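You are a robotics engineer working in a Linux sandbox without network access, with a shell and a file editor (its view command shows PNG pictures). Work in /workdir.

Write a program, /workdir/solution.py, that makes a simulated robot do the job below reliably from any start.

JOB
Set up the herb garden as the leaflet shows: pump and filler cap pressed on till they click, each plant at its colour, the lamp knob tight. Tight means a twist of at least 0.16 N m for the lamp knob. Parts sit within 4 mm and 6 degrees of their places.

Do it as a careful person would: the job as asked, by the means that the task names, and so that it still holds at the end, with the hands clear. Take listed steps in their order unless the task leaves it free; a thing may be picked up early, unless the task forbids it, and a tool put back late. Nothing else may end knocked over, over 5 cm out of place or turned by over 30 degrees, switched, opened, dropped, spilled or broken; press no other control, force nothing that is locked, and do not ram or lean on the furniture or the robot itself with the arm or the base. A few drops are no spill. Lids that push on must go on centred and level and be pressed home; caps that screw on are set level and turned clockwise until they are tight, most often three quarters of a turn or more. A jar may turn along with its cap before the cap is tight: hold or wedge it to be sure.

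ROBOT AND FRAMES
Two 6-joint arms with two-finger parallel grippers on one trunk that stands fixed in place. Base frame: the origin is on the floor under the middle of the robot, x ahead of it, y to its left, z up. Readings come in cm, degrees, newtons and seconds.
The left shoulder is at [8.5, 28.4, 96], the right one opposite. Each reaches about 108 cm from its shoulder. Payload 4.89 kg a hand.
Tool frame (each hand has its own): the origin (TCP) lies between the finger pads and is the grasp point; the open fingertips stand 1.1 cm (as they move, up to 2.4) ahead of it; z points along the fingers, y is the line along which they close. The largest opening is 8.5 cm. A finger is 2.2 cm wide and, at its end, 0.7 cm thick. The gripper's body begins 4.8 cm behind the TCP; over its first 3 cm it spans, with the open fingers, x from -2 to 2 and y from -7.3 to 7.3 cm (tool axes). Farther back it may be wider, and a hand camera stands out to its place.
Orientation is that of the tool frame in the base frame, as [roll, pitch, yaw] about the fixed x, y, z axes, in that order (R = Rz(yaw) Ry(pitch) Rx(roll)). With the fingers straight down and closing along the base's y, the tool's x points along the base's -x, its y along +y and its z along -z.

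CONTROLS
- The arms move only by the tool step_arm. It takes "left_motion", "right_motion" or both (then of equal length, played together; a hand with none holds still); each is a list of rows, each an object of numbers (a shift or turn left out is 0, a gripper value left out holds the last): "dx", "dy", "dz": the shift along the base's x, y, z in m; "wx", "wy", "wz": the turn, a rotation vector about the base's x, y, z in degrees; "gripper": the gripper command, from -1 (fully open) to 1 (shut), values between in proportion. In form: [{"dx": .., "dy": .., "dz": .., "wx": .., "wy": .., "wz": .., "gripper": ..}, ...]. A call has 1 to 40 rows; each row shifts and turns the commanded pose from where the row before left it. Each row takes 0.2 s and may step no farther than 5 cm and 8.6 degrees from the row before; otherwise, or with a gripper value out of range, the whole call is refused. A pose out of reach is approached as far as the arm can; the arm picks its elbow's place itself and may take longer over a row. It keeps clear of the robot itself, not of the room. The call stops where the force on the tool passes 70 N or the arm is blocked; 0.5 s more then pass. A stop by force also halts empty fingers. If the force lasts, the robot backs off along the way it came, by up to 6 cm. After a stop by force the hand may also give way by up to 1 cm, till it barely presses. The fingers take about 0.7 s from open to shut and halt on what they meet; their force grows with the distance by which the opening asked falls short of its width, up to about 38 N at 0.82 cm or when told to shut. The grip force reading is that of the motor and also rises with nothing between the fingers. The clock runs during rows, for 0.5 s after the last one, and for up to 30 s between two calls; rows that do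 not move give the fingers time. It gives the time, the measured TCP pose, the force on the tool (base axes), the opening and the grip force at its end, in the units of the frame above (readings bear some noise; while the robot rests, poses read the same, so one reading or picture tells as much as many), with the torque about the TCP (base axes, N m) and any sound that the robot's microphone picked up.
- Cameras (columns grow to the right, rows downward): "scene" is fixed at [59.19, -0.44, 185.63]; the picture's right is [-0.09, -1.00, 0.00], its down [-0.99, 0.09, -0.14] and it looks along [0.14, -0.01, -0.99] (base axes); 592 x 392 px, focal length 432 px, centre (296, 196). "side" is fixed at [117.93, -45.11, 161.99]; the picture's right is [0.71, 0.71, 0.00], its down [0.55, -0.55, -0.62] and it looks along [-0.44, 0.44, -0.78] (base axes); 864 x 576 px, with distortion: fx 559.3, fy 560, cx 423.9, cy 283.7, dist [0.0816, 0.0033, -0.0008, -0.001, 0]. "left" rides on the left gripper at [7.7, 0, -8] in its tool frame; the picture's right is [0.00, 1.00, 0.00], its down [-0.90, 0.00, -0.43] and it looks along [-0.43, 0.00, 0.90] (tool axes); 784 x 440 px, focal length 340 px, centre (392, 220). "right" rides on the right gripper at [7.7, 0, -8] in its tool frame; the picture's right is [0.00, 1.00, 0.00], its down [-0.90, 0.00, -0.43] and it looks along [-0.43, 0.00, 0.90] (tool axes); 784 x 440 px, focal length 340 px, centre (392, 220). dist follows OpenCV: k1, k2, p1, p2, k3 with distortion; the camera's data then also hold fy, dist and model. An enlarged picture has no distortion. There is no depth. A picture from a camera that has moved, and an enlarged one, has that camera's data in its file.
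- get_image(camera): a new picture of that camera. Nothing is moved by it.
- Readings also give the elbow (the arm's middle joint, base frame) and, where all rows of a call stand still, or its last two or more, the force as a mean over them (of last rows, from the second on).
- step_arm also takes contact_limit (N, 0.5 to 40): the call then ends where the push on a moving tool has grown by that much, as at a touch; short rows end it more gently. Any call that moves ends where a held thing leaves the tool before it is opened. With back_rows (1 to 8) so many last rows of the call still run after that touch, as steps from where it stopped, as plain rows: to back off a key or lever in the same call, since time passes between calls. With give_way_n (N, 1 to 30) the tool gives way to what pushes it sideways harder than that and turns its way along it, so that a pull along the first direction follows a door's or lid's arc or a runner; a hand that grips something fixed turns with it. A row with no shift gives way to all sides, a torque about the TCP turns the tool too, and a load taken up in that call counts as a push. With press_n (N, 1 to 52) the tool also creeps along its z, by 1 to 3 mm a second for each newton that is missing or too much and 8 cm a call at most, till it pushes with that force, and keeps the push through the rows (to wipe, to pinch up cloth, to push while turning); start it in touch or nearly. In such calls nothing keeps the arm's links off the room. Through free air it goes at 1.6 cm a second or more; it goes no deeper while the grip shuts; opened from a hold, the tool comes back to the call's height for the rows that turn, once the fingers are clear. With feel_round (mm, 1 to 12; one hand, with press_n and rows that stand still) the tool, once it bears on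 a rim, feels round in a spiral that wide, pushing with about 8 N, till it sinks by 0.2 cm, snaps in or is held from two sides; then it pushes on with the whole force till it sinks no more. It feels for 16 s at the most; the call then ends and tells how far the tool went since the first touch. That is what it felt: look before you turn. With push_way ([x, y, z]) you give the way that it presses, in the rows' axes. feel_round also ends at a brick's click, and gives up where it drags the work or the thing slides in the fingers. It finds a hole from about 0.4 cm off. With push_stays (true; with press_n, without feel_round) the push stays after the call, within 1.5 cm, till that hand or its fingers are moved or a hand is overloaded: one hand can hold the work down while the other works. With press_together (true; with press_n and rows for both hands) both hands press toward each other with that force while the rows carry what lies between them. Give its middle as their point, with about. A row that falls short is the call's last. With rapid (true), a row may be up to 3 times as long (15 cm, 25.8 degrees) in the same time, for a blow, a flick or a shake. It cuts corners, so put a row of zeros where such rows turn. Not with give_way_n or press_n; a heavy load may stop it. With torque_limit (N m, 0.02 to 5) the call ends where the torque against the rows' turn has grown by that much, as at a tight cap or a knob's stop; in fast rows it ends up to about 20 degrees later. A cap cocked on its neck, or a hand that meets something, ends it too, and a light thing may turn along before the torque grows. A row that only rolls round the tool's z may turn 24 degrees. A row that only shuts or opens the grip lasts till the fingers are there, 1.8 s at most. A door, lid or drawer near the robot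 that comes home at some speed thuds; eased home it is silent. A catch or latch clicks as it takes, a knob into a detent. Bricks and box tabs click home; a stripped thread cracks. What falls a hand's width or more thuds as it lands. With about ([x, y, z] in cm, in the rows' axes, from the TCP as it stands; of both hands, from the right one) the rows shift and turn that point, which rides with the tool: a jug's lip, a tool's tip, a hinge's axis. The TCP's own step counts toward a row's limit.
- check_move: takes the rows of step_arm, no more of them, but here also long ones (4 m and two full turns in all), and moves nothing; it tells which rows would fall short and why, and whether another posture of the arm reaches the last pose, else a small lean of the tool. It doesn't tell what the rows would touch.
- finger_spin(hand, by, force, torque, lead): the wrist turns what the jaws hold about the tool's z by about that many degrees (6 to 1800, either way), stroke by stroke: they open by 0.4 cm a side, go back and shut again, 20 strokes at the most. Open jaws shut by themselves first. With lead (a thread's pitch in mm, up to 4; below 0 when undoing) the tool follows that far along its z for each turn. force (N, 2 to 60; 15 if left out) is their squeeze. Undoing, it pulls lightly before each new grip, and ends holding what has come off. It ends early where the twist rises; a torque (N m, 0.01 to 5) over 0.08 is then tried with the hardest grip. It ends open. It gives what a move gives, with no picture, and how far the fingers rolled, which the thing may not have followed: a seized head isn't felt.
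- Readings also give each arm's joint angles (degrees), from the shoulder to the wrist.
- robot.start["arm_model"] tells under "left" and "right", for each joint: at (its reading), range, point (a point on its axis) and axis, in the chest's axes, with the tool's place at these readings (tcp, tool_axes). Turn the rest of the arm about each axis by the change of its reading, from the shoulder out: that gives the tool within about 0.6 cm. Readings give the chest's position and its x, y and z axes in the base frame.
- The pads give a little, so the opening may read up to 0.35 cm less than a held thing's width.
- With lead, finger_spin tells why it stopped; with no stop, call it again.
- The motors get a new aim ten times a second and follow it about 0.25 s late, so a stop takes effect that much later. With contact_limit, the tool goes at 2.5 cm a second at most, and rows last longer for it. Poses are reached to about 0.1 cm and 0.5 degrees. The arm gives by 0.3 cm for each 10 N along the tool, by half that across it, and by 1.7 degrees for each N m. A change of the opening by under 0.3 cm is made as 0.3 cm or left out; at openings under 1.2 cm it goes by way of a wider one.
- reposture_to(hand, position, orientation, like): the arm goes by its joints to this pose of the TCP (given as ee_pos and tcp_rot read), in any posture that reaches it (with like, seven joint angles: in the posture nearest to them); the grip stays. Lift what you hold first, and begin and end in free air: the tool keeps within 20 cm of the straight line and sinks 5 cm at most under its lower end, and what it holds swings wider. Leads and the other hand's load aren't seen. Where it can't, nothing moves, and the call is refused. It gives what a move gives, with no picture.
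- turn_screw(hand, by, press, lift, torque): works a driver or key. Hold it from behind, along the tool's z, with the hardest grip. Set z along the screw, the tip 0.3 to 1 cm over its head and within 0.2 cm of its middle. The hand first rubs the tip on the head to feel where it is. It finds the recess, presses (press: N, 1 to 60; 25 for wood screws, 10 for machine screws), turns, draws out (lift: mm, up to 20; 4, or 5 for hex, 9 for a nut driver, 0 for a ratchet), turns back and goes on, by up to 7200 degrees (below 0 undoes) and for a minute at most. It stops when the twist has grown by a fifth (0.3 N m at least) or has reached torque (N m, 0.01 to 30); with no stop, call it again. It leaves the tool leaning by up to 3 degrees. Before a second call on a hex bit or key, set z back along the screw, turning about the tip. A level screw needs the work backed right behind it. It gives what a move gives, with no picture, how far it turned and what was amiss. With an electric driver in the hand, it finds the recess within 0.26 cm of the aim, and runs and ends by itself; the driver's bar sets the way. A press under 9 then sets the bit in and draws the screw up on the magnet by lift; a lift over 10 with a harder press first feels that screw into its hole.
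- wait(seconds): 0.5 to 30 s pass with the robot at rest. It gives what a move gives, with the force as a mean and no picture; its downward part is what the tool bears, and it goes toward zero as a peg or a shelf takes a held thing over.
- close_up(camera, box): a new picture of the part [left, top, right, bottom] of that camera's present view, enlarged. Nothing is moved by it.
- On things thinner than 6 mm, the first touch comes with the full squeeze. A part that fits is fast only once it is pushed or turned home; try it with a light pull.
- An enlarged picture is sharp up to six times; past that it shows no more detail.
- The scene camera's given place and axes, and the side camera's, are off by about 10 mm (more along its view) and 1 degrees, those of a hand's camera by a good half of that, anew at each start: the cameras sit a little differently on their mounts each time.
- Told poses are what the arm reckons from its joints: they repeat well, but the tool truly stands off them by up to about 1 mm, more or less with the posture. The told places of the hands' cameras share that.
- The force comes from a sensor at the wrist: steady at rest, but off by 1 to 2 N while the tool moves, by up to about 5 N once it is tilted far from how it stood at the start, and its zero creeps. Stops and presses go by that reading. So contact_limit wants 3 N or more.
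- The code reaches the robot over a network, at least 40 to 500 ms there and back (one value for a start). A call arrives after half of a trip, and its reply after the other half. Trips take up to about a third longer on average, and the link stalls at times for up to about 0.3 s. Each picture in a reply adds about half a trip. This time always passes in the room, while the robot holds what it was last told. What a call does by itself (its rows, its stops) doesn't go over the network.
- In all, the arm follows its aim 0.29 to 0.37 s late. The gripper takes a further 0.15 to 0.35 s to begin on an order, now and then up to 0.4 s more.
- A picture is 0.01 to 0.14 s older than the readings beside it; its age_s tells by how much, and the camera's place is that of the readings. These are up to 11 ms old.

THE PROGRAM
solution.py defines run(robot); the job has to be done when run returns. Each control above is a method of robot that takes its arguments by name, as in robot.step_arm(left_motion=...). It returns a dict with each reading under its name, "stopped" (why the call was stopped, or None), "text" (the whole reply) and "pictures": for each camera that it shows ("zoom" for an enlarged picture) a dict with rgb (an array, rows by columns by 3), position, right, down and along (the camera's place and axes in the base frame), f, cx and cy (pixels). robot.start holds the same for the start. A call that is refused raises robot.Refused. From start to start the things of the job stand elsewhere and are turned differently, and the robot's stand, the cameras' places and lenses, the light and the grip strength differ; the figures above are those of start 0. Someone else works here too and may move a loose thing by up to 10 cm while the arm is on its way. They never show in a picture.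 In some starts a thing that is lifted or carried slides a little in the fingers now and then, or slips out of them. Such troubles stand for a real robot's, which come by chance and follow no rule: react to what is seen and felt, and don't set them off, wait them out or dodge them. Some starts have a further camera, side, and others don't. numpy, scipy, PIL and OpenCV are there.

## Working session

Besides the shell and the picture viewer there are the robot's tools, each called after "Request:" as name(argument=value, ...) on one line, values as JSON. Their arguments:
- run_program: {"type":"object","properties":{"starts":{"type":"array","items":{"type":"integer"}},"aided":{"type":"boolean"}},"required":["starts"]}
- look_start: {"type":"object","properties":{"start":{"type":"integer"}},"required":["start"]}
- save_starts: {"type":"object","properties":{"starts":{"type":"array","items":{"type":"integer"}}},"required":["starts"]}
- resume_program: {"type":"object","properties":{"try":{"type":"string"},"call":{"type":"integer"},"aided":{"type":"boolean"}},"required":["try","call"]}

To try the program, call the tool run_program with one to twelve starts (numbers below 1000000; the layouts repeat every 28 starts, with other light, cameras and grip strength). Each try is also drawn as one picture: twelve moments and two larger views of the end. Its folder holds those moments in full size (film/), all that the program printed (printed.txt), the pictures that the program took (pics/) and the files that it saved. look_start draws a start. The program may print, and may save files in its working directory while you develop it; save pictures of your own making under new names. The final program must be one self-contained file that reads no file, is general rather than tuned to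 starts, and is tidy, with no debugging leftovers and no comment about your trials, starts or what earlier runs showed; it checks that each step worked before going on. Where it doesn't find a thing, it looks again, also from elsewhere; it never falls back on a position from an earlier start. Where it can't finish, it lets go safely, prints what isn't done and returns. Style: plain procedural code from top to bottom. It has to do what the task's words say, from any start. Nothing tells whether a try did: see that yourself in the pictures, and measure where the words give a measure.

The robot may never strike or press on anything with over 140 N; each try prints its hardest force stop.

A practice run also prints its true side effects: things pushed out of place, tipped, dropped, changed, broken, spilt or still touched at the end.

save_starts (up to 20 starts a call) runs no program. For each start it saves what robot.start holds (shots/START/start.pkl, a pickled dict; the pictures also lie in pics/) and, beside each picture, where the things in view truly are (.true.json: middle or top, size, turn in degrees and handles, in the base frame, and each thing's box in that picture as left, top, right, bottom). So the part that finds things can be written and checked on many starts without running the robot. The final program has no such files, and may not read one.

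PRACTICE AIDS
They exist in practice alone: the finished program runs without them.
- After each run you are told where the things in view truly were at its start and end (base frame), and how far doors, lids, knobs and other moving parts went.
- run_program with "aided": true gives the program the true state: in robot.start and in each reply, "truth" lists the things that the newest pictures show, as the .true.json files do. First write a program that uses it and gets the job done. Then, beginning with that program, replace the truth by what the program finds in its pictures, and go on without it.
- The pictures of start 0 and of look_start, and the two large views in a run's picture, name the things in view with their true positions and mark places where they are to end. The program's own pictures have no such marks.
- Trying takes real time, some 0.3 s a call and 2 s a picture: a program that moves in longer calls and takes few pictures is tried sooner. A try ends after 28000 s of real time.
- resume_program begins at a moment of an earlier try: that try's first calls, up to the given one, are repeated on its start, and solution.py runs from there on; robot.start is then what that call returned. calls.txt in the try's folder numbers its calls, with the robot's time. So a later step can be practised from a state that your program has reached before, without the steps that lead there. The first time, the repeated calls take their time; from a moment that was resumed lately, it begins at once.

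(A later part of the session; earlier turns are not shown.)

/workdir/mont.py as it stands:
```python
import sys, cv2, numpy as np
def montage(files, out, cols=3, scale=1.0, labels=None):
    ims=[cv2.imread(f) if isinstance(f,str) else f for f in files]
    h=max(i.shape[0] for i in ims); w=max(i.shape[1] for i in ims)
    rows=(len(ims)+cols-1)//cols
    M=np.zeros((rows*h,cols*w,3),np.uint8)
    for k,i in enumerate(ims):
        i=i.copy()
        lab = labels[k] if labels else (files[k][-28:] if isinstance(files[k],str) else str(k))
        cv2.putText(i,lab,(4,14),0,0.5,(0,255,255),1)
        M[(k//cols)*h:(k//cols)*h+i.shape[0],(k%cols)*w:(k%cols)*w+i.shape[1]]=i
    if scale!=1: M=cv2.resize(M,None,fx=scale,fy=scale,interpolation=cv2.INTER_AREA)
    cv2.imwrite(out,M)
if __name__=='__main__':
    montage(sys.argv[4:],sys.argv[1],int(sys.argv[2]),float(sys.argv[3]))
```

```bash
cd /workdir && cat src/b_vision.py src/c_motion.py
```

```text
# ---------------------------------------------------------------- pictures

def project(view, points, mount=None):
    """The pixels at which the view shows these points."""
    mount = mounts.get(view["camera"], np.zeros(6)) if mount is None else mount
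    local = (carry(view["from_base"], points) - mount[:3]) @ frame(turn=mount[3:])[:3, :3].T
    return local[..., :2] / np.maximum(local[..., 2:], 0.5) * view["f"] + view["centre"]


def eye(view):
    return carry(inverse(view["from_base"]), mounts.get(view["camera"], np.zeros(6))[:3])


def fingertip(width):
    """How far the fingertips stand ahead of the TCP at this opening."""
    return np.sqrt(5.715 ** 2 - (width / 2 - 0.6) ** 2) - 3.28


def fill(image, pixels, value=1):
    hull = cv2.convexHull(np.clip(pixels, -8000, 8000).astype(np.float32))
    cv2.fillConvexPoly(image, np.round(hull * 8).astype(np.int32), value, shift=3)


def make_view(camera, shown):
    """A picture, ready for measuring: even colours, the camera's data, and a mask of what the fingers leave free."""
    u, _, v = np.linalg.svd(np.array([shown["right"], shown["down"], shown["along"]], float))
    place = frame(shown["position"] - levels.get(camera, 0) * Z)
    place[:3, :3] = (u @ v).T
    rgb = cv2.GaussianBlur(np.asarray(shown["rgb"], np.float32), (0, 0), 0.7)
    if camera not in gains:
        red, green, blue = rgb.reshape(-1, 3).T + 1
        wood = (red > 1.1 * green) & (red < 1.5 * green) & (green > 1.25 * blue) & (green > 50)
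        gains[camera] = np.array([125, 97, 65]) / np.median(rgb.reshape(-1, 3)[wood], axis=0)
    view = {"camera": camera, "from_base": inverse(place), "f": shown["f"],
            "centre": np.array([shown["cx"], shown["cy"]]) - 0.5,
            "rgb": rgb * gains[camera].astype(np.float32), "free": np.ones(rgb.shape[:2], np.uint8)}
    if camera != "scene":
        half, tip = now[camera + "_width"] / 2, fingertip(now[camera + "_width"])
        margin = 0.12 if camera in mounts else 0.8
        pad = [(half, tip), (half + 0.7, tip), (half + 1.3, tip - 0.7), (half + 1.3, tip - 4), (half, tip - 4)]
        link = [(half + 0.2, tip - 3.9), (half + 3.2, tip - 4.5), (7, -6.5), (0.7, -6.5)]
        for side in (-1, 1):
            for shape, depth in ((pad, 1.1), (link, 1.5)):
                points = [(x, side * (y + dy), z + margin) for y, z in shape for dy in (-margin, margin)
                          for x in (-depth - margin, depth + margin)]
                fill(view["free"], project(view, carry(tool(camera), points)), 0)
    return view


def picture(camera):
    return make_view(camera, now["robot"].get_image(camera=camera)["pictures"][camera])


def enlarged(view, points):
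    """A new, enlarged picture of the part of this view in which the points lie."""
    size = np.array(view["free"].shape[::-1])
    pixels = np.clip(project(view, points), 0, size)
    half = size / 2 * np.clip(np.max(np.ptp(pixels, axis=0) / size), 0.2, 1)
    middle = np.clip((pixels.min(axis=0) + pixels.max(axis=0)) / 2, half, size - half)
    box = [int(v) for v in np.r_[middle - half, middle + half]]
    return make_view(view["camera"], now["robot"].close_up(camera=view["camera"], box=box)["pictures"]["zoom"])


def outline(name, pose, margin=0.0):
    """Points all over the surface of a thing's solids."""
    points = []
    for x, y, hx, hy, radius, foot, top in SOLIDS[kind(name)]:
        heights = np.linspace(foot, top + margin, int((top - foot) / 2) + 2)
        rim = disc(radius + margin, 0)[::4] if radius + margin else np.zeros((1, 3))
        for px in np.linspace(x - hx, x + hx, int(np.ceil(hx)) + 1):
            for py in np.linspace(y - hy, y + hy, int(np.ceil(hy)) + 1):
                points += [rim + (px, py, z) for z in heights]
    return carry(pose, np.concatenate(points))


def without(view, names):
    """The view with these known things blanked out."""
    free = view["free"].copy()
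    for name in names:
        for points, _, _ in LOOKS[kind(name)]:
            fill(free, project(view, carry(things[name], points)), 0)
    return {**view, "free": free}


def likeness(rgb, colour):
    """How well each pixel has this colour, from 0 to 1."""
    red, green, blue = np.moveaxis(rgb, -1, 0)
    total = red + green + blue + 15
    values = ((red - blue) / total, (2 * green - red - blue) / total, total / 3 - 5)
    result = np.ones(total.shape, np.float32)
    for value, (low, high), soft in zip(values, COLOURS[colour], (0.04, 0.04, 14)):
        result *= np.clip(np.minimum(value - low, high - value) / soft + 0.5, 0, 1)
    return result


def pieces(look, pose, floor):
    """The pieces of a look, in the part's frame, as far as they stand above the floor that hides the rest."""
    for points, colour, use in look:
        heights = carry(pose, points)[:, 2]
        if heights.max() > floor + 0.2:
            yield points + np.outer(np.maximum(floor - heights, 0), pose[2, :3]), colour, use


def top_view(view, corner, size, per_cm):
    """The picture laid out on a level plane (rows along x, columns along y), and where it is valid."""
    grid = np.mgrid[0:size[0], 0:size[1], 0:1].transpose(1, 2, 3, 0)[:, :, 0] / per_cm + corner
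    pixels = project(view, grid).astype(np.float32)
    return (cv2.remap(view["rgb"], pixels, None, cv2.INTER_LINEAR),
            cv2.remap(view["free"], pixels, None, cv2.INTER_NEAREST).astype(np.float32))


def slide(view, look, poses, reach, floor, ground):
    """Slide the look, in each of these poses, over the view. Gives the best score and pose at every shift."""
    middle, camera = poses[0][:3, 3], eye(view)
    main = next(carry(poses[0], points) for points, _, use in pieces(look, poses[0], floor) if "area" in use)
    level = min(main[:, 2].max(), camera[2] - 4)
    per_cm = float(np.clip(70 / np.ptp(main, axis=0).max(), 3, 8 if max(reach) < 20 else 5))
    drawn = []
    for pose in poses:
        rays = [(carry(pose, points) - camera, colour, use) for points, colour, use in pieces(look, pose, floor)]
        drawn.append([((camera + ray * (level - camera[2]) / np.minimum(ray[:, 2:], -3) - middle)[:, :2] * per_cm,
                       colour, use) for ray, colour, use in rays])
    band = max(2, int(0.8 * per_cm))
    spots = np.concatenate([spots for shapes in drawn for spots, _, use in shapes if "area" in use])
    low = np.floor(spots.min(axis=0)).astype(int) - band - 1
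    size = np.ceil(spots.max(axis=0)).astype(int) + band + 2 - low
    steps = np.round(np.array(reach) * per_cm).astype(int)
    rgb, valid = top_view(view, np.r_[middle[:2] + (low - steps) / per_cm, level], size + 2 * steps, per_cm)
    colours = sorted({colour for _, colour, use in drawn[0] if "area" in use})
    masks = {colour: likeness(rgb, colour) * valid for colour in colours + [ground] * bool(ground)}

    def mean(colour, area):
        area = area.astype(np.float32)
        seen = cv2.matchTemplate(valid, area, cv2.TM_CCORR)
        return cv2.matchTemplate(masks[colour], area, cv2.TM_CCORR) / np.maximum(seen, 0.5 * area.sum() + 1)

    scores = []
    kernel = cv2.getStructuringElement(cv2.MORPH_ELLIPSE, (2 * band + 1, 2 * band + 1))
    for shapes in drawn:
        labels = np.zeros(size, np.uint8)
        for spots, colour, use in shapes:
            fill(labels, (spots - low)[:, ::-1], colours.index(colour) + 1 if "area" in use else 99)
        total, weights = 0.0, 1e-6
        for label, colour in enumerate(colours, 1):
            inside = (labels == label).astype(np.uint8)
            around = (cv2.dilate(inside, kernel) > inside) & (labels < 99)
            weight = inside.sum() ** 0.25
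            total, weights = total + weight * (mean(colour, inside) - mean(colour, around)), weights + weight
        score = total / weights
        if ground:
            body = (labels > 0).astype(np.uint8)
            score = score * (0.4 + 0.6 * mean(ground, cv2.dilate(body, kernel) > body))
        scores.append(score)
    return np.max(scores, axis=0), np.argmax(scores, axis=0), steps, per_cm


def search(view, look, poses, reach, floor=0.0, ground=None, count=1):
    """The places within reach of these poses where the view shows the look best, each as score and pose."""
    scores, best, steps, per_cm = slide(view, look, poses, reach, floor, ground)
    found = []
    for _ in range(count):
        peak = np.unravel_index(np.argmax(scores), scores.shape)
        shift = np.r_[(peak - steps) / per_cm, 0]
        if max(reach) > 2 and np.linalg.norm(shift) > 1:
            found += search(view, look, [shifted(pose, shift) for pose in poses], (2, 2), floor, ground)
        else:
            found.append((float(scores[peak]), shifted(poses[best[peak]], shift)))
        cv2.circle(scores, (int(peak[1]), int(peak[0])), int(3 * per_cm), -1, -1)
    return sorted(found, key=lambda entry: -entry[0])


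def nearest_edges(view, pixels, normals, colour, span):
    """How far out along each normal, within the span, a thing of this colour ends, and whether an edge shows there."""
    offsets = np.arange(-span - 2, span + 2.1, 0.5)
    lines = pixels[:, None] + offsets[None, :, None] * normals[:, None]
    rgb = np.mean([cv2.remap(view["rgb"], (lines + aside * normals[:, None, ::-1] * (1, -1)).astype(np.float32), None,
                             cv2.INTER_LINEAR, borderMode=cv2.BORDER_REPLICATE) for aside in (-1.3, 0, 1.3)], axis=0)
    change = np.linalg.norm((rgb[:, 2:] - rgb[:, :-2]) @ CONTRAST, axis=2)
    before, at, after = change[:, 2:-4], change[:, 3:-3], change[:, 4:-2]
    like = likeness(rgb, colour)
    merit = np.sqrt(at) * (0.15 + 0.25 * like[:, :-8] + np.maximum(like[:, :-8] - like[:, 8:], 0))
    merit *= (at >= before) * (at >= after) * np.exp(-0.5 * (offsets[4:-4] / span) ** 2)
    best = np.arange(len(pixels)), np.argmax(merit, axis=1)
    fine = 0.25 * (before - after)[best] / np.minimum((before - 2 * at + after)[best], -1e-6)
    return offsets[4:-4][best[1]] + np.clip(fine, -0.25, 0.25), (at[best] > 3) & (merit[best] > 0)


def edges(view, look, pose, floor, leeway):
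    """Points on the look's outlines, their outward directions in the picture, and the nearest edges that it shows.

    Also gives for each point whether an edge was seen, and the size of a cm in pixels there."""
    shapes = [(points, cv2.convexHull(project(view, carry(pose, points)).astype(np.float32), returnPoints=False)[:, 0],
               colour, use) for points, colour, use in pieces(look, pose, floor)]
    rims = [project(view, carry(pose, points[hull])).astype(np.float32) for points, hull, _, _ in shapes]
    rows = []
    for index, (points, hull, colour, use) in enumerate(shapes):
        if "edge" not in use or len(hull) < 3:
            continue
        free = view["free"].copy()
        for other, (_, _, other_colour, other_use) in enumerate(shapes):
            if other > index and other_use != "area" or other < index and other_colour == colour and "area" in use:
                fill(free, rims[other], 0)
        sides = np.roll(rims[index], -1, axis=0) - rims[index]
        lengths = np.linalg.norm(sides, axis=1) + 1e-6
        ends = np.cumsum(lengths)
        along = np.linspace(0, ends[-1], int(np.clip(ends[-1] / 4, 12, 160)) * 2 + 1)[1::2]
        k = np.searchsorted(ends, along)
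        share = ((ends[k] - along) / lengths[k])[:, None]
        model = points[hull[k]] * share + points[np.roll(hull, -1)[k]] * (1 - share)
        tangent = sides[k] / lengths[k, None]
        normal = tangent[:, ::-1] * (1, -1)
        pixels = project(view, carry(pose, model))
        scale = view["f"] / np.maximum(carry(view["from_base"] @ pose, model)[:, 2], 1)
        span = np.ceil(np.clip(leeway * np.median(scale), 2, 40))
        offset, seen = nearest_edges(view, pixels, normal, colour, span)
        near = (pixels[:, None] + np.array([-2, 2])[None, :, None] * normal[:, None]).astype(np.float32)
        shown = cv2.remap(free, near, None, cv2.INTER_NEAREST).all(axis=1)
        rows.append(np.c_[model, normal, pixels + offset[:, None] * normal, seen, scale][shown])
    rows = np.concatenate(rows) if rows else np.zeros((0, 9))
    return rows[:, :3], rows[:, 3:5], rows[:, 5:7], rows[:, 7] > 0, rows[:, 8]


def fit(views, look, pose, shifts, turns=(), floor=0.0, leeway=0.5, pivot=None, calibrate=False):
    """Shift and turn the pose, along and about these axes, till the look's outlines lie on the views' edges.

    Gives the pose and the share of the outline that agrees. To calibrate, the camera's mount is fitted as well."""
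    camera = views[0]["camera"]
    pivot = pose[:3, 3] if pivot is None else pivot
    shifts, turns = np.reshape(shifts, (-1, 3)), np.reshape(turns, (-1, 3))
    values = np.zeros(len(shifts) + len(turns))
    if calibrate:
        values = np.r_[values, mounts.setdefault(camera, np.zeros(6))]
    stiffness = np.r_[np.full(len(shifts), 1.0), np.full(len(values) - len(shifts), 0.1)]

    def posed(values):
        turn = values[len(shifts):len(shifts) + len(turns)] @ turns
        return shifted(turned(pose, turn, pivot), values[:len(shifts)] @ shifts)

    def misses(values):
        now_at, mount = posed(values), values[-6:] if calibrate else None
        return np.concatenate([np.sum((project(view, carry(now_at, model), mount) - pixels) * normal, axis=1)
                               for view, (model, normal, pixels, _, _) in zip(views, found)])

    for width in np.geomspace(leeway, 0.08, 5):
        found = [edges(view, look, posed(values), floor, width) for view in views]
        seen, scale = (np.concatenate([entry[k] for entry in found]) for k in (3, 4))
        if seen.sum() < 12:
            return pose, 0.0
        values = least_squares(lambda v: np.r_[misses(v)[seen], stiffness * v], values, loss="cauchy", max_nfev=12,
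                               f_scale=max(0.5, 0.25 * width * np.median(scale))).x
        if calibrate:
            mounts[camera] = values[-6:]
    return posed(values), float(np.mean(seen & (np.abs(misses(values)) < np.maximum(0.8, 0.04 * scale))))


# ---------------------------------------------------------------- the arms

SIDES = {"left": 1, "right": -1}
UPPER_AND_FOREARM, ARM_OFFSET, WRIST_LINK, HAND_LENGTH = 81.6, 13.4, 10.0, 24.2
CAMERA, CAMERA_AIM = np.array([7.7, 0, -8]), np.array([-0.35, 0, 0.94])
WIDE_OPEN = 8.5


def command(control, **arguments):
    reply = getattr(now["robot"], control)(**arguments)
    now.update(reply)
    return reply


def tool(hand):
    pose = frame(now[hand + "_ee_pos"] - levels.get(hand, 0) * Z)
    pose[:3, :3] = Rotation.from_euler("xyz", now[hand + "_tcp_rot"], degrees=True).as_matrix()
    return pose


def pointing(position, yaw, lean):
    """A tool pose whose fingers point down, leaned toward the yaw's direction, with the camera behind them."""
    return upright(position, yaw) @ frame(turn=(180 - lean) * Y)


def heading(pose):
    """The yaw of a tool pose."""
    return np.degrees(np.arctan2(-pose[0, 1], pose[1, 1]))


def backed(pose, length):
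    return pose @ frame(-length * Z)


def viewpoint(point, length, yaw, lean):
    """The tool pose from which the hand's camera sees the point from that far."""
    pose = pointing((0, 0, 0), yaw, lean)
    return shifted(pose, point - carry(pose, CAMERA + length * CAMERA_AIM))


def between(start, goals, stride, swing):
    """Tool poses on straight lines through the goals, a stride and a swing apart at most. The wrist never winds up."""
    poses = [start]
    for goal in goals:
        first, yaw = poses[-1], heading(goal) - heading(poses[-1])
        shift, lean = difference(first, turned(goal, -yaw * Z, goal[:3, 3]))
        count = int(np.ceil(max(np.linalg.norm(shift) / stride, (abs(yaw) + np.linalg.norm(lean)) / swing, 1)))
        for share in np.arange(1, count + 1) / count:
            pose = turned(turned(first, share * lean, first[:3, 3]), share * yaw * Z, first[:3, 3])
            poses.append(shifted(pose, share * shift))
    return poses


def play(hand, rows, **options):
    """Play the rows, and give the last reply."""
    for first in range(0, len(rows), 40):
        reply = command("step_arm", **{hand + "_motion": rows[first:first + 40]}, **options)
        if hand in held and now[hand + "_width"] < held[hand]["width"] - 0.45 or "left the tool" in str(reply["stopped"]):
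            raise Slipped("the part slipped out of the fingers")
        if reply["stopped"]:
            break
    return reply


def move(hand, goals, stride=4.5, swing=8.0, rest=0, **options):
    """Go through the goals on straight lines, then rest for some rows."""
    poses = between(tool(hand), goals, stride, swing)
    steps = [difference(start, goal) for start, goal in zip(poses, poses[1:])]
    rows = [dict(zip(("dx", "dy", "dz", "wx", "wy", "wz"), np.r_[shift / 100, turn].tolist())) for shift, turn in steps]
    return play(hand, rows + [{}] * rest, **options)


def set_opening(hand, opening):
    command("step_arm", **{hand + "_motion": [{"gripper": float(np.clip(1 - 2 * opening / WIDE_OPEN, -1, 1))}]})


def arm_base(hand):
    return np.add(now["chest position"], now["robot"].start["arm_model"][hand]["point"][0])


def slack(hand, pose):
    """By how much the arm could stretch farther in this pose, or its forearm move out over the table's side."""
    wrist = pose[:3, 3] - HAND_LENGTH * pose[:3, 2] - arm_base(hand)
    way = np.arctan2(wrist[1], wrist[0]) + SIDES[hand] * np.arcsin(ARM_OFFSET / max(np.hypot(*wrist[:2]), 20))
    across = np.array([-np.sin(way), np.cos(way), 0])
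    link = np.cross(pose[:3, 2], across)
    forearm = wrist - WRIST_LINK * link / np.linalg.norm(link) - across * (wrist @ across)
    room = SIDES[hand] * (table.get(hand, 100 * SIDES[hand]) - (arm_base(hand) + forearm)[1])
    return min(UPPER_AND_FOREARM - np.linalg.norm(forearm), room - 1.0, 140 - abs(heading(pose)))


def hand_balls(opening):
    """Balls that fill the hand at this opening: x, y, z in the tool frame, and the radius."""
    half, tip = opening / 2, fingertip(opening)
    one_side = [(x, half + 0.36, tip - 0.36, 0.36) for x in (-0.74, 0, 0.74)]
    one_side += [(x, half + 0.63, tip - z, 0.63) for x in (-0.5, 0.5) for z in (1.2, 2.1, 3.0, 3.9)]
    one_side += [(x, half + 1.1, tip - 4.6, 0.9) for x in (-0.7, 0.7)]
    one_side += [(0, half + 2.5, tip - 5.2, 1.0), (0, half / 2 + 4.5, tip / 2 - 6.4, 1.1), (0, 6.2, -7.8, 1.3),
                 (0, 1, -7, 2.1), (0, 2.5, -8.5, 2.1), (8.2, 1.1, -9.8, 1.8), (8.2, 3.3, -9.8, 1.8)]
    middle = [(-4.3, 0, -10.3, 2.3)] + [(0, 0, z, 4.2) for z in (-12, -16, -20, -24)]
    return np.r_[one_side, np.multiply(one_side, (1, -1, 1, 1)), middle]


def part_balls(name, pose):
    points = outline(name, pose)
    return np.c_[points, np.zeros(len(points))]


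def clearance(poses, balls, names, floor=-np.inf):
    """For each pose, the least gap between the balls that ride with it and those of the things' solids that stand
    above the floor. It is negative where the balls cut into the floor."""
    centres = np.array([carry(pose, balls[:, :3]) for pose in poses])
    gaps = np.full(centres.shape[:2], 50.0)
    for name in names:
        local = carry(inverse(things[name]), centres)
        for x, y, hx, hy, radius, foot, top in SOLIDS[kind(name)]:
            if carry(things[name], (x, y, top))[2] > floor + 0.15:
                beyond = np.maximum(np.abs(local - (x, y, (foot + top) / 2)) - (hx, hy, (top - foot) / 2), 0)
                aside = np.maximum(np.hypot(beyond[..., 0], beyond[..., 1]) - radius, 0)
                gaps = np.minimum(gaps, np.hypot(aside, beyond[..., 2]) - 0.01)
    above = (centres[..., 2] - balls[:, 3]).min(axis=1) - floor
    return np.where(above < 0, above, (gaps - balls[:, 3]).min(axis=1))


def raised(hand, pose, height):
    """The pose brought up to this height, and as much nearer to the arm's base as that needs."""
    pose = shifted(pose, max(height - pose[2, 3], 0) * Z)
    inward = (arm_base(hand) * (1, 0.6, 1) - pose[:3, 3]) * (1, 1, 0)
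    for _ in range(20):
        if slack(hand, pose) < 0.3:
            pose = shifted(pose, inward / np.linalg.norm(inward))
    return pose


def travel(hand, goal, rest=2):
    """Go to the goal by the lowest way over the things that leaves room for the hand and what it holds."""
    start, balls = tool(hand), hand_balls(now[hand + "_width"])
    if hand in held:
        balls = np.r_[balls, part_balls(held[hand]["name"], held[hand]["grip"])]
    ends = np.minimum(clearance([start, goal], balls, things) - 0.3, 1.0)
    margin = 1.5 if distance(start, goal) > 3 or abs(heading(goal) - heading(start)) > 20 else ends.min()
    for height in min(start[2, 3], goal[2, 3]) + np.arange(0, 40, 1.5):
        up, over = raised(hand, start, height), raised(hand, goal, height)
        legs = [(start, up, ends[0]), (up, over, margin), (over, goal, ends[1])]
        if all(clearance(between(first, [last], 1.2, 6), balls, things, TABLE_HEIGHT + min(need, 1) - 0.5).min() >= need
               for first, last, need in legs):
            stops = [last for first, last, _ in legs[:2] if not np.allclose(first, last)] + [shifted(goal, 0.3 * Z), goal]
            reply = move(hand, stops, stride=3.5 if hand in held else 4.5, rest=rest)
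            if reply["stopped"] or distance(tool(hand), goal) > 1.0:
                raise Trouble(f"the {hand} arm did not get where it was sent")
            return
    raise Trouble(f"there is no free way for the {hand} arm")


def park(hand):
    """Take the hand out of the other one's way and out of the scene camera's view of the table."""
    travel(hand, pointing(arm_base(hand) * (1, 0.75, 1) + (37, 0, 8), 0, 0), rest=0)
```

```bash
cd /workdir && cat src/d_find.py src/e_handle.py src/f_steps.py
```

```text
# ---------------------------------------------------------------- finding things

ON_THE_TABLE = ["leaflet", "deck", "tank", "basket rack", "plant rack", "block", "lamp", "cap", "pump", "knob",
                "dome 1", "dome 2"]
LEAST_SCORES = {"dome": 0.7, "tank": 0.3, "leaflet": 0.2}


def riders(name):
    """All that stands on or in this thing."""
    return [rider for other in stands_on if stands_on[other] == name for rider in [other] + riders(other)]


def carriers(name):
    """The things under this one, from the lowest up, and the thing itself."""
    return (carriers(stands_on[name]) if name in stands_on else []) + [name]


def relocate(name, pose):
    change = pose @ inverse(things[name])
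    for other in [name] + riders(name):
        things[other] = change @ things[other]


def put_on(name, carrier, pose, depth):
    things[name], stands_on[name], sunk[name] = pose, carrier, depth


def floor_of(name):
    """The height of what surrounds the thing."""
    return things[name][2, 3] + sunk[name] if name in stands_on else things[name][2, 3]


def spins(name, pose, limit=180):
    """The pose, turned to all the yaws within the limit that make a difference for this thing."""
    limit = min(limit, PERIODS.get(kind(name), 0) / 2)
    return [pose @ upright((0, 0, 0), yaw) for yaw in np.linspace(-limit, limit, 2 * int(np.ceil(limit / 5)) + 1)]


def ground_of(name):
    return None if name in stands_on or name in ("leaflet", "deck", "tank") else "wood"


def in_sight(view, name):
    """The share of the thing that lies in the free part of the view."""
    pixels = project(view, outline(name, things[name])).astype(np.float32)
    return cv2.remap(view["free"], pixels[None], None, cv2.INTER_NEAREST).mean()


def locate(view, name, reach=3.5):
    """Look for the thing within reach of where it was. If the view shows it, note its place."""
    def away(other):
        return np.hypot(*(things[other][:3, 3] - eye(view))[:2])

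    look, floor = LOOKS[kind(name)], floor_of(name)
    others = [other for other in things if other not in carriers(name) and things[other][2, 3] + 6 > floor]
    view = without(view, [other for other in others if other in riders(name) or away(other) < away(name)])
    sought = without(view, others) if reach > 5 else view
    poses = spins(name, things[name], 180 if reach > 5 else 10)
    score, pose = search(sought, look, poses, (reach, reach), floor, ground_of(name))[0]
    if score < LEAST_SCORES.get(kind(name), 0.35):
        return False
    relocate(name, fit([view], look, pose, [X, Y], [Z] * (kind(name) in PERIODS), floor)[0])
    return True


def look_around(hand):
    """Take a picture and bring up to date the places of the things on the table that it shows well."""
    view = picture(hand)
    for name in list(things):
        if name not in stands_on and name != "leaflet" and distance(things[name], tool(hand)) < 45:
            if in_sight(view, name) > 0.8 and not locate(view, name):
                locate(view, name, 13)
    return view


def look_at(hand, point, length, yaw=0):
    """Bring the hand's camera over the point, leaning the hand as far as the reach demands."""
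    for lean in range(0, 50, 5):
        for turn in (0, 20, 40):
            pose = viewpoint(point, length, yaw + turn * SIDES[hand], lean)
            if slack(hand, pose) > 0.5 and clearance([pose], hand_balls(now[hand + "_width"]), things)[0] > 2:
                return travel(hand, pose)
    raise Trouble(f"the {hand} camera cannot be brought over the place")


def search_table(view, name):
    """Look for a thing all over the table, in a view of the scene camera."""
    look = LOOKS["full rack" if name == "basket rack" and not riders(name) else kind(name)]
    start = upright((90, 0, TABLE_HEIGHT), yaw_of(things.get(name, np.eye(4))))
    view = without(view, [other for other in things if name not in carriers(other)])
    score, pose = search(view, look, spins(name, start), (35, 60), ground=ground_of(name), count=2)[0]
    if score < LEAST_SCORES.get(kind(name), 0.35):
        return False
    things.setdefault(name, pose)
    relocate(name, pose)
    return True


def find(hand, name, view):
    """Find the thing in this view, or else from farther off and from other sides, or else with the scene camera."""
    if locate(view, name) or name not in stands_on and locate(view, name, 13):
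        return
    for yaw in (0, 50, -50, None):
        if yaw is None:
            park(hand)
            search_table(picture("scene"), name)
        look_at(hand, things[name][:3, 3], 32, yaw or 0)
        view = picture(hand)
        if locate(view, name) or locate(view, name, 15):
            return
    raise Trouble(f"the {name} was not found")


def measure_table(view):
    corner = np.array([40, -90, TABLE_HEIGHT])
    rgb, valid = top_view(view, corner, (200, 360), 2)
    wood = cv2.morphologyEx((likeness(rgb, "wood") * valid > 0.5).astype(np.uint8), cv2.MORPH_OPEN, np.ones((5, 5)))
    _, labels, stats, _ = cv2.connectedComponentsWithStats(wood)
    top = labels == 1 + np.argmax(stats[1:, cv2.CC_STAT_AREA])
    rows, columns = top[top.any(axis=1)], top.T[top.any(axis=0)]
    table["front"] = corner[0] + np.percentile(np.argmax(columns, axis=1), 25) / 2
    table["right"] = corner[1] + np.percentile(np.argmax(rows, axis=1), 40) / 2
    table["left"] = corner[1] + (359 - np.percentile(np.argmax(rows[:, ::-1], axis=1), 25)) / 2


def calibrate(hand):
    """Find how the hand's camera sits on its mount, from views of the deck's rings from several sides."""
    for _ in range(3):
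        look_at(hand, things["deck"][:3, 3], 38)
        views = [picture(hand)]
        find(hand, "deck", views[0])
        for yaw, lean, length in [(30, 20, 34), (80, 0, 32), (120, -10, 32), (0, -10, 28), (-40, 0, 30)]:
            pose = viewpoint(things["deck"][:3, 3], length, -SIDES[hand] * yaw, lean)
            if slack(hand, pose) > 0.5 and clearance([pose], hand_balls(now[hand + "_width"]), things)[0] > 3:
                travel(hand, pose)
                views.append(picture(hand))
        pose, share = fit(views, LOOKS["deck"], things["deck"], [X, Y, Z], [Z], leeway=1.2, calibrate=True)
        if share > 0.9:
            levels[hand] = pose[2, 3] - TABLE_HEIGHT
            things["deck"] = shifted(pose, -levels[hand] * Z)
            return
        del mounts[hand]
    raise Trouble(f"the {hand} camera could not be calibrated")


def name_plants(hand):
    """Tell the plants in the rack apart by the colour of what grows on their plugs."""
    amounts = np.zeros((len(RACK_HOLES), 2))
    for yaw in (-25, 25):
        look_at(hand, things["plant rack"][:3, 3] + 6 * Z, 28, yaw)
        view = picture(hand)
        find(hand, "plant rack", view)
        for hole, (x, y) in enumerate(RACK_HOLES):
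            crown = np.zeros_like(view["free"])
            fill(crown, project(view, carry(things["plant rack"], disc(1.5, 7.5, 9.5, x=x, y=y))))
            amounts[hole] += [likeness(view["rgb"], colour)[crown > 0].mean() for colour in ("purple", "green")]
    amounts = np.sqrt(amounts / amounts.max(axis=0))
    costs = np.c_[-amounts, np.zeros(len(amounts))].repeat(2, axis=1)
    for hole, index in zip(*linear_sum_assignment(costs)):
        name = f"{('basil', 'rosemary', 'seed plug')[index // 2]} {index % 2 + 1}"
        pose = things["plant rack"] @ frame((*RACK_HOLES[hole], HOLDER_FLOOR))
        put_on(name, "plant rack", pose, PLANT_RACK_TOP - HOLDER_FLOOR)


def survey():
    """Find all the parts, first roughly with the scene camera, then with the hands' cameras."""
    for hand in SIDES:
        move(hand, [shifted(tool(hand), max(104 - tool(hand)[2, 3], 0) * Z)])
        park(hand)
    view = picture("scene")
    measure_table(view)
    for name in ON_THE_TABLE:
        if not search_table(view, name):
            raise Trouble(f"the {name} was not found")
    for number, (x, y) in enumerate(RACK_HOLES, 1):
        pose = things["basket rack"] @ frame((x, y, BASKET_RACK_TOP - FLANGE))
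        put_on(f"basket {number}", "basket rack", pose, FLANGE)
    put_on("post", "block", things["block"] @ frame(HOLDER_FLOOR * Z), BLOCK_TOP - HOLDER_FLOOR)
    rough = dict(things)
    for hand in SIDES:
        calibrate(hand)
        for name in ["basket rack"] if hand == "left" else ["lamp", "cap", "tank"]:
            look_at(hand, things[name][:3, 3], 38)
            look_around(hand)
        if hand == "left":
            name_plants(hand)
            park(hand)
    drift = np.median([things[name][:3, 3] - rough[name][:3, 3] for name in ON_THE_TABLE[1:]], axis=0)
    things["leaflet"] = shifted(things["leaflet"], drift)
    table.update(front=table["front"] + drift[0], left=table["left"] + drift[1], right=table["right"] + drift[1])


# ---------------------------------------------------------------- handling parts

# How a part is gripped: where along its x; the yaws of the hand with the part's width there; the height of the
# fingertips on it; how far behind the tips the pads bear; the spare opening; and the hand's leans that will do.
PLANT_GRIP = (0, {0: 2.2}, 4.3, 0.6, 2.4, (0, 6, 12, 18, 24, 30))
GRIPS = {
    "pump": (0, {0: 3.6}, 1.3, 1.0, 1.4, (0, 5, 10, 15, 20, 25, 30)),
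    "deck": (0, {-25: 2.95, 0: 2.95, 25: 2.95}, 0.8, 0.6, 1.6, (0, 4, 8, 12, 16, 20)),
    "cap": (0, {0: 3.65}, 0.2, 0.55, 1.4, (0, 5, 10, 15, 20, 25)),
    "basket": (0, {0: 3.6}, FLANGE + 0.15, 0.35, 1.0, (0, 5, 10)),
    "basil": PLANT_GRIP, "rosemary": PLANT_GRIP, "seed plug": PLANT_GRIP,
    "dome": (0, {0: 4.3}, 1.7, 1.0, 1.2, (0, 6, 12, 18, 24, 30)),
    "post": (0, {0: 2.0, 90: 1.4}, 13.0, 1.1, 2.4, (25, 30, 35, 40, 45, 50, 55, 60)),
    "lamp": (-2.9, {0: 2.6}, 0.25, 0.6, 2.0, (0, 5, 10, 15)),
    "knob": (0, {0: 2.75}, 0.3, 0.55, 1.4, (0, 6, 12, 18, 24, 30)),
}


def alike(name, pose):
    """The poses in which the part is as good as in this one."""
    return [pose @ upright((0, 0, 0), yaw) for yaw in range(0, 360, PERIODS.get(kind(name), 15))]


def best_of(hand, poses, balls, names, floor, rise):
    """The cost and the index of the best of these tool poses. The hand also needs room up to the rise above it."""
    costs = np.full(len(poses), np.inf)
    for index, pose in enumerate(poses):
        ways = [pose, shifted(pose, rise / 2 * Z), shifted(pose, rise * Z), backed(pose, 2), backed(pose, 5)]
        spare = min(slack(hand, ways[0]), slack(hand, ways[2]))
        gap = clearance(ways, balls, names, floor).min() if spare > 0.2 else -1
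        if gap > 0.05:
            costs[index] = 1.5 / min(gap, 2.0) + 0.5 / min(spare, 2.0) + abs(heading(pose)) / 150
    return costs.min(), int(np.argmin(costs))


def choose_grip(hand, name, goal, depth):
    """The best grip for taking the part and for bringing it to the goal: its tool pose, width and opening."""
    x, widths, height, bearing, spare, leans = GRIPS[kind(name)]
    others = [other for other in things if other != name and other not in riders(name)]
    choices = []
    for lean in leans:
        for yaw, width in widths.items():
            up = height + bearing * np.cos(np.radians(lean)) + 1.1 * abs(np.sin(np.radians(lean)))
            grip = backed(pointing((x, 0, up), yaw, lean), fingertip(width) - bearing)
            balls = hand_balls(width + spare)
            picks = [pose @ grip for pose in alike(name, things[name])]
            places = [pose @ grip for pose in alike(name, goal)]
            cost, index = best_of(hand, picks, balls, others, floor_of(name), sunk.get(name, 0) + 1.5)
            if cost < np.inf:
                cost += best_of(hand, places, balls, others, goal[2, 3] + depth, depth + 2)[0] + abs(lean) / 15
                choices.append((cost, picks[index], width, width + spare))
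    if not choices or min(choice[0] for choice in choices) == np.inf:
        raise Trouble(f"there is no room or reach to grip the {name}")
    return min(choices, key=lambda choice: choice[0])[1:]


def see(hand, name):
    """Take a picture and measure the thing and what it stands on. Gives how far it is from where it was thought."""
    before = things[name]
    view = look_around(hand)
    for other in carriers(name)[:-1]:
        locate(view, other)
    find(hand, name, view)
    return distance(before, things[name])


def take_hold(hand, name, goal, depth):
    """Look at the part from just above, go down to it and shut the fingers on it."""
    for _ in range(4):
        pose, width, opening = choose_grip(hand, name, goal, depth)
        if abs(now[hand + "_width"] - opening) > 0.3:
            set_opening(hand, opening)
        travel(hand, backed(pose, 8))
        if see(hand, name) < 1.5 and distance(tool(hand), pose) < 10:
            break
    pose, width, opening = choose_grip(hand, name, goal, depth)
    travel(hand, backed(pose, 5), rest=0)
    if move(hand, [pose], stride=0.3, rest=2, contact_limit=7)["stopped"]:
        raise Trouble(f"the fingers met something on their way down to the {name}")
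    set_opening(hand, 0)
    if abs(now[hand + "_width"] - width) > 0.4:
        raise Trouble(f"the fingers did not close on the {name}")
    return inverse(tool(hand)) @ things[name]


def pick_up(hand, name, goal, depth):
    grip = take_hold(hand, name, goal, depth)
    if kind(name) not in PERIODS:
        grip[1, 3] = 0
    held[hand] = {"name": name, "grip": grip, "width": now[hand + "_width"]}
    del things[name]
    stands_on.pop(name, None)
    move(hand, [shifted(tool(hand), (sunk.pop(name, 0) + 1.2) * Z)], stride=0.8)


def part_pose(hand):
    return tool(hand) @ held[hand]["grip"]


def measure_grip(hand, view):
    """See how the part sits in the fingers, in which it may have slid or turned."""
    axes = tool(hand)[:3, :3].T
    pose, share = fit([view], LOOKS[kind(held[hand]["name"])], part_pose(hand), axes, axes[1], leeway=0.4,
                      pivot=tool(hand)[:3, 3] + 1.5 * axes[2])
    if share > 0.5:
        held[hand]["grip"] = inverse(tool(hand)) @ pose


def tool_for(hand, goal, depth):
    """The best tool pose that has the held part at the goal."""
    name = held[hand]["name"]
    poses = [pose @ inverse(held[hand]["grip"]) for pose in alike(name, goal)]
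    cost, index = best_of(hand, poses, hand_balls(now[hand + "_width"] + 1), things, goal[2, 3] + depth - 0.3, depth + 1)
    if cost == np.inf:
        raise Trouble(f"there is no room or reach to set the {name} in its place")
    return poses[index]


def hover(hand, carrier, place, depth, height):
    """Hold the part this high over its place and measure both. Gives the tool pose that has the part in its place."""
    for _ in range(3):
        before = things[carrier]
        travel(hand, raised(hand, shifted(tool_for(hand, before @ place, depth), height * Z), 0))
        view = picture(hand)
        measure_grip(hand, view)
        name, root = held[hand]["name"], carriers(carrier)[0]
        things[name] = part_pose(hand)
        view = without(view, [name])
        del things[name]
        if name != "deck":
            find(hand, root, view)
        if distance(before, things[carrier]) < 1:
            break
    return tool_for(hand, things[carrier] @ place, depth)


def lower(hand, goal, height, force=4):
    """Come down on the goal from this height till the part touches. Gives how much too high it then stands."""
    move(hand, [shifted(goal, height * Z)], stride=1.5, rest=2)
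    move(hand, [shifted(goal, -0.35 * Z)], stride=0.12, contact_limit=force)
    return tool(hand)[2, 3] - goal[2, 3]


def press(hand, force, rows=10, **options):
    return play(hand, [{}] * rows, press_n=force, push_way=[0, 0, -1], **options)


def let_go(hand):
    """Ease off, open the fingers and draw the hand back."""
    name = held.pop(hand)["name"]
    set_opening(hand, now[hand + "_width"] + GRIPS[kind(name)][4])
    move(hand, [backed(tool(hand), 3), backed(tool(hand), 8)], stride=1.5, rest=2)


def install(hand, name, carrier, place, depth, height, seat):
    """Bring a part to its place on the carrier, seat it, and see that it sits there."""
    pick_up(hand, name, things[carrier] @ place, depth)
    goal = hover(hand, carrier, place, depth, height)
    seat(hand, goal, depth)
    put_on(name, carrier, things[carrier] @ place, depth)
    let_go(hand)
    view = picture(hand)
    locate(view, carriers(carrier)[0])
    locate(view, name)
    now["off"] = (inverse(things[carrier] @ place) @ things[name])[:3, 3]


# ---------------------------------------------------------------- the steps

def click_on(hand, goal, depth):
    lower(hand, goal, 2.0, 6)
    if "snap" not in str(press(hand, 32).get("heard")):
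        press(hand, 36, feel_round=4)
    move(hand, [shifted(tool(hand), 0.8 * Z)], stride=0.3)


def set_in(hand, goal, depth):
    lower(hand, goal, depth + 0.6)


def fit_pump():
    install("right", "pump", "tank", frame(SEAT_TOP * Z), 0, 9.5, click_on)
    park("right")


def fit_deck():
    look_at("left", things["tank"][:3, 3] + TANK_TOP * Z, 28)
    find("left", "tank", picture("left"))
    place = frame(LEDGE * Z)
    pick_up("left", "deck", things["tank"] @ place, 0)
    set_in("left", hover("left", "tank", place, 0, 2.8), 1.0)
    things["deck"] = part_pose("left")
    let_go("left")
    pose, share = fit([picture("left")], LOOKS["deck"], things["deck"], [X, Y, Z], [X, Y, Z])
    if share < 0.8 or tilt_of(pose) > 0.7 or abs(pose[2, 3] - TABLE_HEIGHT - LEDGE) > 0.2:
        raise Trouble("the deck does not lie flat in the tank")
    things["deck"] = upright((*pose[:2, 3], TABLE_HEIGHT + LEDGE), yaw_of(pose))
    put_on("tank", "deck", things["deck"] @ inverse(place), 0)
    del things["pump"], stands_on["pump"]


def over_the_stud(tank):
    """The tool pose in which a hand holds the knob over the post of a tank that stands there."""
    return pointing(carry(tank, (SOCKET_X, 0, SOCKET_FLOOR + STUD_TOP + 4)), 0, 0)


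def free_spot():
    """The best free place to which the tank can slide, so that a hand reaches straight down onto its post."""
    start, balls = things["tank"], part_balls("tank", np.eye(4))
    others = [name for name in things if name not in ("deck", "tank")]
    spots = [upright((x, y, TABLE_HEIGHT), yaw) for x in np.arange(table["front"] + 9, start[0, 3], 1.0)
             for y in start[1, 3] + np.arange(-8, 8.1, 1.0) for yaw in (-8, 0, 8)]
    spots = [spot for spot in spots if max(slack(hand, over_the_stud(spot)) for hand in SIDES) > 1]
    costs = [3 * (slack("right", over_the_stud(spot)) < 1) + 4 / np.clip(gap, 0.1, 3) + distance(start, spot) / 10
             + abs(yaw_of(spot)) / 20 for spot, gap in zip(spots, clearance(spots, balls, others))]
    need = min(0.5, clearance([start], balls, others)[0] - 0.1)
    for index in np.argsort(costs)[:200]:
        for corner in (start, shifted(start, -5 * X), shifted(spots[index], 8 * X)):
            if clearance(between(start, [corner, spots[index]], 1, 2), balls, others).min() > need:
                return corner, spots[index]
    raise Trouble("there is no room to bring the tank within reach")


def pull_tank():
    """Slide the tank nearer by the deck's neck: the knob can only be turned from straight above."""
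    way = [pose @ frame(LEDGE * Z) for pose in free_spot()]
    grip = take_hold("left", "deck", way[-1], 0)
    held["left"] = {"name": "deck", "grip": grip, "width": now["left_width"]}
    move("left", [pose @ inverse(grip) for pose in way], stride=0.5, swing=1.5, contact_limit=15)
    relocate("deck", upright((*part_pose("left")[:2, 3], TABLE_HEIGHT + LEDGE), yaw_of(part_pose("left"))))
    let_go("left")
    see("left", "deck")
    park("left")


def fit_cap():
    install("right", "cap", "deck", frame(CAP_FOOT * Z), 0, 3.5, click_on)
    park("right")


def fit_baskets():
    for number, ((x, y), _) in enumerate(RINGS, 1):
        install("left", f"basket {number}", "deck", frame((x, y, DECK_TOP - FLANGE)), FLANGE, FLANGE + 2, set_in)


def fit_plants():
    for plant, colour in (("basil", "purple"), ("rosemary", "green"), ("seed plug", "orange")):
        baskets = [f"basket {number}" for number, ring in enumerate(RINGS, 1) if ring[1] == colour]
        for number, basket in enumerate(baskets, 1):
            depth = BASKET_TOP - PLUG_FOOT
            install("left", f"{plant} {number}", basket, frame(PLUG_FOOT * Z), depth, depth + 1.5, set_in)
    park("left")


def fit_domes():
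    for number, ((x, y), _) in enumerate([ring for ring in RINGS if ring[1] == "orange"], 1):
        install("right", f"dome {number}", "deck", frame((x, y, DECK_TOP)), 0, 4, lambda hand, goal, depth: lower(hand, goal, 2.6))


STEPS = [("finding the parts", survey), ("the pump", fit_pump), ("the deck", fit_deck), ("pull", pull_tank),
         ("the cap", fit_cap), ("the baskets", fit_baskets), ("the plants", fit_plants), ("the domes", fit_domes)]


def run(robot):
    now.update(robot.start, robot=robot)
    for _, step in STEPS:
        step()
```

```bash
cd /workdir && cat build.py dev.py show.py
```

```text
"""build.py [dev [last=N] [from=RUN:LABEL] [exp=file]]"""
import sys,glob,pickle,zlib,base64
src=''.join(open(f).read() for f in sorted(glob.glob('src/*.py')))
if len(sys.argv)>1:
    o=dict(a.split('=') for a in sys.argv[2:]); res=''
    if 'from' in o:
        run,label=o['from'].split(':'); d=glob.glob(f'runs/{int(run):03d}_*')[0]; s=pickle.load(open(d+'/saved.pkl','rb'))
        label=int(label) if label.isdigit() else label
        n,state=s[label]; res=base64.b64encode(zlib.compress(pickle.dumps((int(o.get('step',label)) if 'step' in o else label,n,state,s['model'])))).decode(); print('resume',d,'call',n)
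    src+=f"\nRESUME={res!r}\nLAST={o.get('last')}\n"+open('dev.py').read()+(open(o['exp']).read() if 'exp' in o else '')
open('solution.py','w').write(src); compile(src,'s','exec')


# ================================================================ DEV HOOKS
import pickle, time, traceback, base64, zlib
_log = open('log.txt', 'w'); _t0 = time.time(); _n = [0]; _pics = []; _drawn = {}
STATE = ('things', 'stands_on', 'sunk', 'held', 'gains', 'mounts', 'levels', 'table')
def log(*a):
    print('[%d %.0f]' % (_n[0], time.time() - _t0), *a, file=_log); _log.flush()
def r_(v, k=2): return ' '.join(('%.' + str(k) + 'f') % x for x in np.ravel(v))
def P_(p): return '(%s y%.1f t%.1f)' % (r_(p[:3, 3]), yaw_of(p), tilt_of(p))
class Counted:
    def __init__(s, robot): s.r = robot; s.start = robot.start; s.Refused = robot.Refused
    def __getattr__(s, name):
        def call(**kw):
            try: r = getattr(s.r, name)(**kw)
            except s.r.Refused as e:
                log('REFUSED', name, e); raise
            _n[0] += 1
            if name not in ('get_image', 'close_up'):
                h = kw.get('hand') or ('left' if 'left_motion' in kw else 'right')
                opts = {k: v for k, v in kw.items() if not k.endswith('motion') and k != 'push_way'}
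                T = frame(r[h + '_ee_pos']); T[:3, :3] = Rotation.from_euler('xyz', r[h + '_tcp_rot'], degrees=True).as_matrix()
                extra = [l for l in r['text'].split('\n') if l and not l.startswith(('left_', 'right_', 'chest', 't:')) and 'joints allow' not in l]
                log('  .', name if name != 'step_arm' else len(kw.get(h + '_motion')), h[0], r_(T[:3, 3]), 'y%.1f l%.1f' % (heading(T), 180 - tilt_of(T)), 'F', r_(r[h + '_wrist_force'], 1), 'M', r_(r[h + '_wrist_torque']), 'w', r[h + '_width'], opts or '', ' / '.join(extra))
            return r
        return call
def _wrap(name, after):
    f = globals()[name]
    def g(*a, **k):
        r = f(*a, **k); after(r, *a, **k); return r
    globals()[name] = g
def _key(look): return next((k for k, v in LOOKS.items() if v is look), '?')
def _after_view(v, camera, shown):
    v['id'] = _n[0]
    _pics.append(dict(id=_n[0], camera=camera, jpg=cv2.imencode('.png', np.asarray(shown['rgb']))[1], shown={k: x for k, x in shown.items() if k != 'rgb'},
                      now={k: x for k, x in now.items() if k.startswith(('left_', 'right_'))}, state=pickle.dumps({k: globals()[k] for k in STATE}), drawn=_drawn.setdefault(_n[0], [])))
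def _after_fit(r, views, look, pose, *a, **k):
    log('    fit', _key(look), _score.pop() if _score else '', P_(r[0]), 'q%.2f' % r[1], 'd', r_(r[0][:3, 3] - pose[:3, 3]))
    _drawn[views[0]['id']].append((_key(look), r[0], k.get('floor', a[2] if len(a) > 2 else 0)))
_depth = [0]; _score = []; _search = search
def search(view, look, poses, reach, *a, **k):
    _depth[0] += 1; r = _search(view, look, poses, reach, *a, **k); _depth[0] -= 1
    if not _depth[0]:
        _score[:] = ['s%.2f' % r[0][0]]
        if reach[0] > 5 or r[0][0] < LEAST_SCORES.get(_key(look), 0.35): log('    SEARCH', _key(look), 'reach', reach[0], _score.pop(), P_(r[0][1]))
    return r
_wrap('make_view', _after_view); _wrap('fit', _after_fit)
_wrap('lower', lambda r, *a, **k: log('  lower: high by %.2f' % r))
_wrap('install', lambda r, h, name, *a, **k: (log('INSTALLED', name, r_(now['off'])), checkpoint(name)))
_wrap('measure_grip', lambda r, h, v: log('  grip', r_(held[h]['grip'][:3, 3]), 'part', P_(part_pose(h))))
_wrap('choose_grip', lambda r, h, name, *a, **k: log('  choose', name, r_(r[0][:3, 3]), 'y%.0f l%.0f' % (heading(r[0]), 180 - tilt_of(r[0])), 'slack %.1f' % slack(h, r[0])))
_saved = {}
def checkpoint(label):
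    _saved[label] = (_n[0], pickle.dumps({k: globals()[k] for k in STATE}))
    log('=====', label, 'call', _n[0], 't', now.get('t'))
def _step(index, step):
    def g():
        checkpoint(index); step()
    return g
_run = run
def run(robot):
    first = 0
    if RESUME:
        first, _n[0], state, model = pickle.loads(zlib.decompress(base64.b64decode(RESUME)))
        for k, v in pickle.loads(state).items(): globals()[k].update(v)
        robot.start.setdefault('arm_model', model)
    _saved['model'] = robot.start['arm_model']
    try:
        if 'experiment' in globals():
            now.update(robot.start, robot=Counted(robot)); experiment()
        else:
            STEPS[:] = [(w, _step(i, s)) for i, (w, s) in enumerate(STEPS)][first if isinstance(first, int) else 0:LAST]
            _run(Counted(robot))
    except Exception:
        log(traceback.format_exc()); print(traceback.format_exc()[-300:])
    checkpoint('end')
    pickle.dump(_saved, open('saved.pkl', 'wb')); pickle.dump(_pics, open('views.pkl', 'wb'))
"""show.py RUN id id ... [cols=3] [scale=.8] [crop=l,t,r,b] [plain=1] -> v/a.png"""
import sys,glob,pickle
exec(''.join(open(f).read() for f in sorted(glob.glob('src/*.py'))))
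from mont import montage
_c={}
def load(run):
    if run not in _c: _c[run]={p['id']:p for p in pickle.load(open(glob.glob(f'runs/{int(run):03d}_*')[0]+'/views.pkl','rb'))}
    return _c[run]
def restore(p):
    for k,v in pickle.loads(p['state']).items(): globals()[k].clear(); globals()[k].update(v)
    now.update(p['now']); v=make_view(p['camera'],{**p['shown'],'rgb':cv2.imdecode(p['jpg'],1)}); return v
def overlay(view,items,k=1,mask=True):
    im=np.clip((np.maximum(view['rgb'][:,:,::-1],0)/255)**.8*290,0,255).astype(np.uint8).copy()
    if mask: im[view['free']==0]=im[view['free']==0]//2+np.array([50,0,0],np.uint8)
    im=cv2.resize(im,None,fx=k,fy=k,interpolation=cv2.INTER_CUBIC)
    for look,pose,floor in items:
        for pts,c,use in pieces(LOOKS[look] if isinstance(look,str) else look,pose,floor):
            if use: cv2.polylines(im,[np.round(cv2.convexHull((np.clip(project(view,carry(pose,pts))+.5,-3000,3000)*k-.5).astype(np.float32))*16).astype(np.int32)],True,(0,0,255),1,cv2.LINE_AA,4)
    return im
if __name__=='__main__':
    o=dict(a.split('=') for a in sys.argv[2:] if '=' in a); ids=[a for a in sys.argv[2:] if '=' not in a]; ims=[]
    k=int(o.get('k',1))
    for i in ids:
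        run,j=i.split(':') if ':' in i else (sys.argv[1],i)
        p=load(run)[int(j)]; v=restore(p); im=overlay(v,[] if 'plain' in o else [d for d in p['drawn'] if d[0] in LOOKS],k,'plain' not in o)
        if 'crop' in o: l,t,r,b=[int(x)*k for x in o['crop'].split(',')]; im=im[t:b,l:r]
        ims.append(im)
    montage(ims,o.get('out','v/a.png'),int(o.get('cols',3)),float(o.get('scale',.7)),ids)
```

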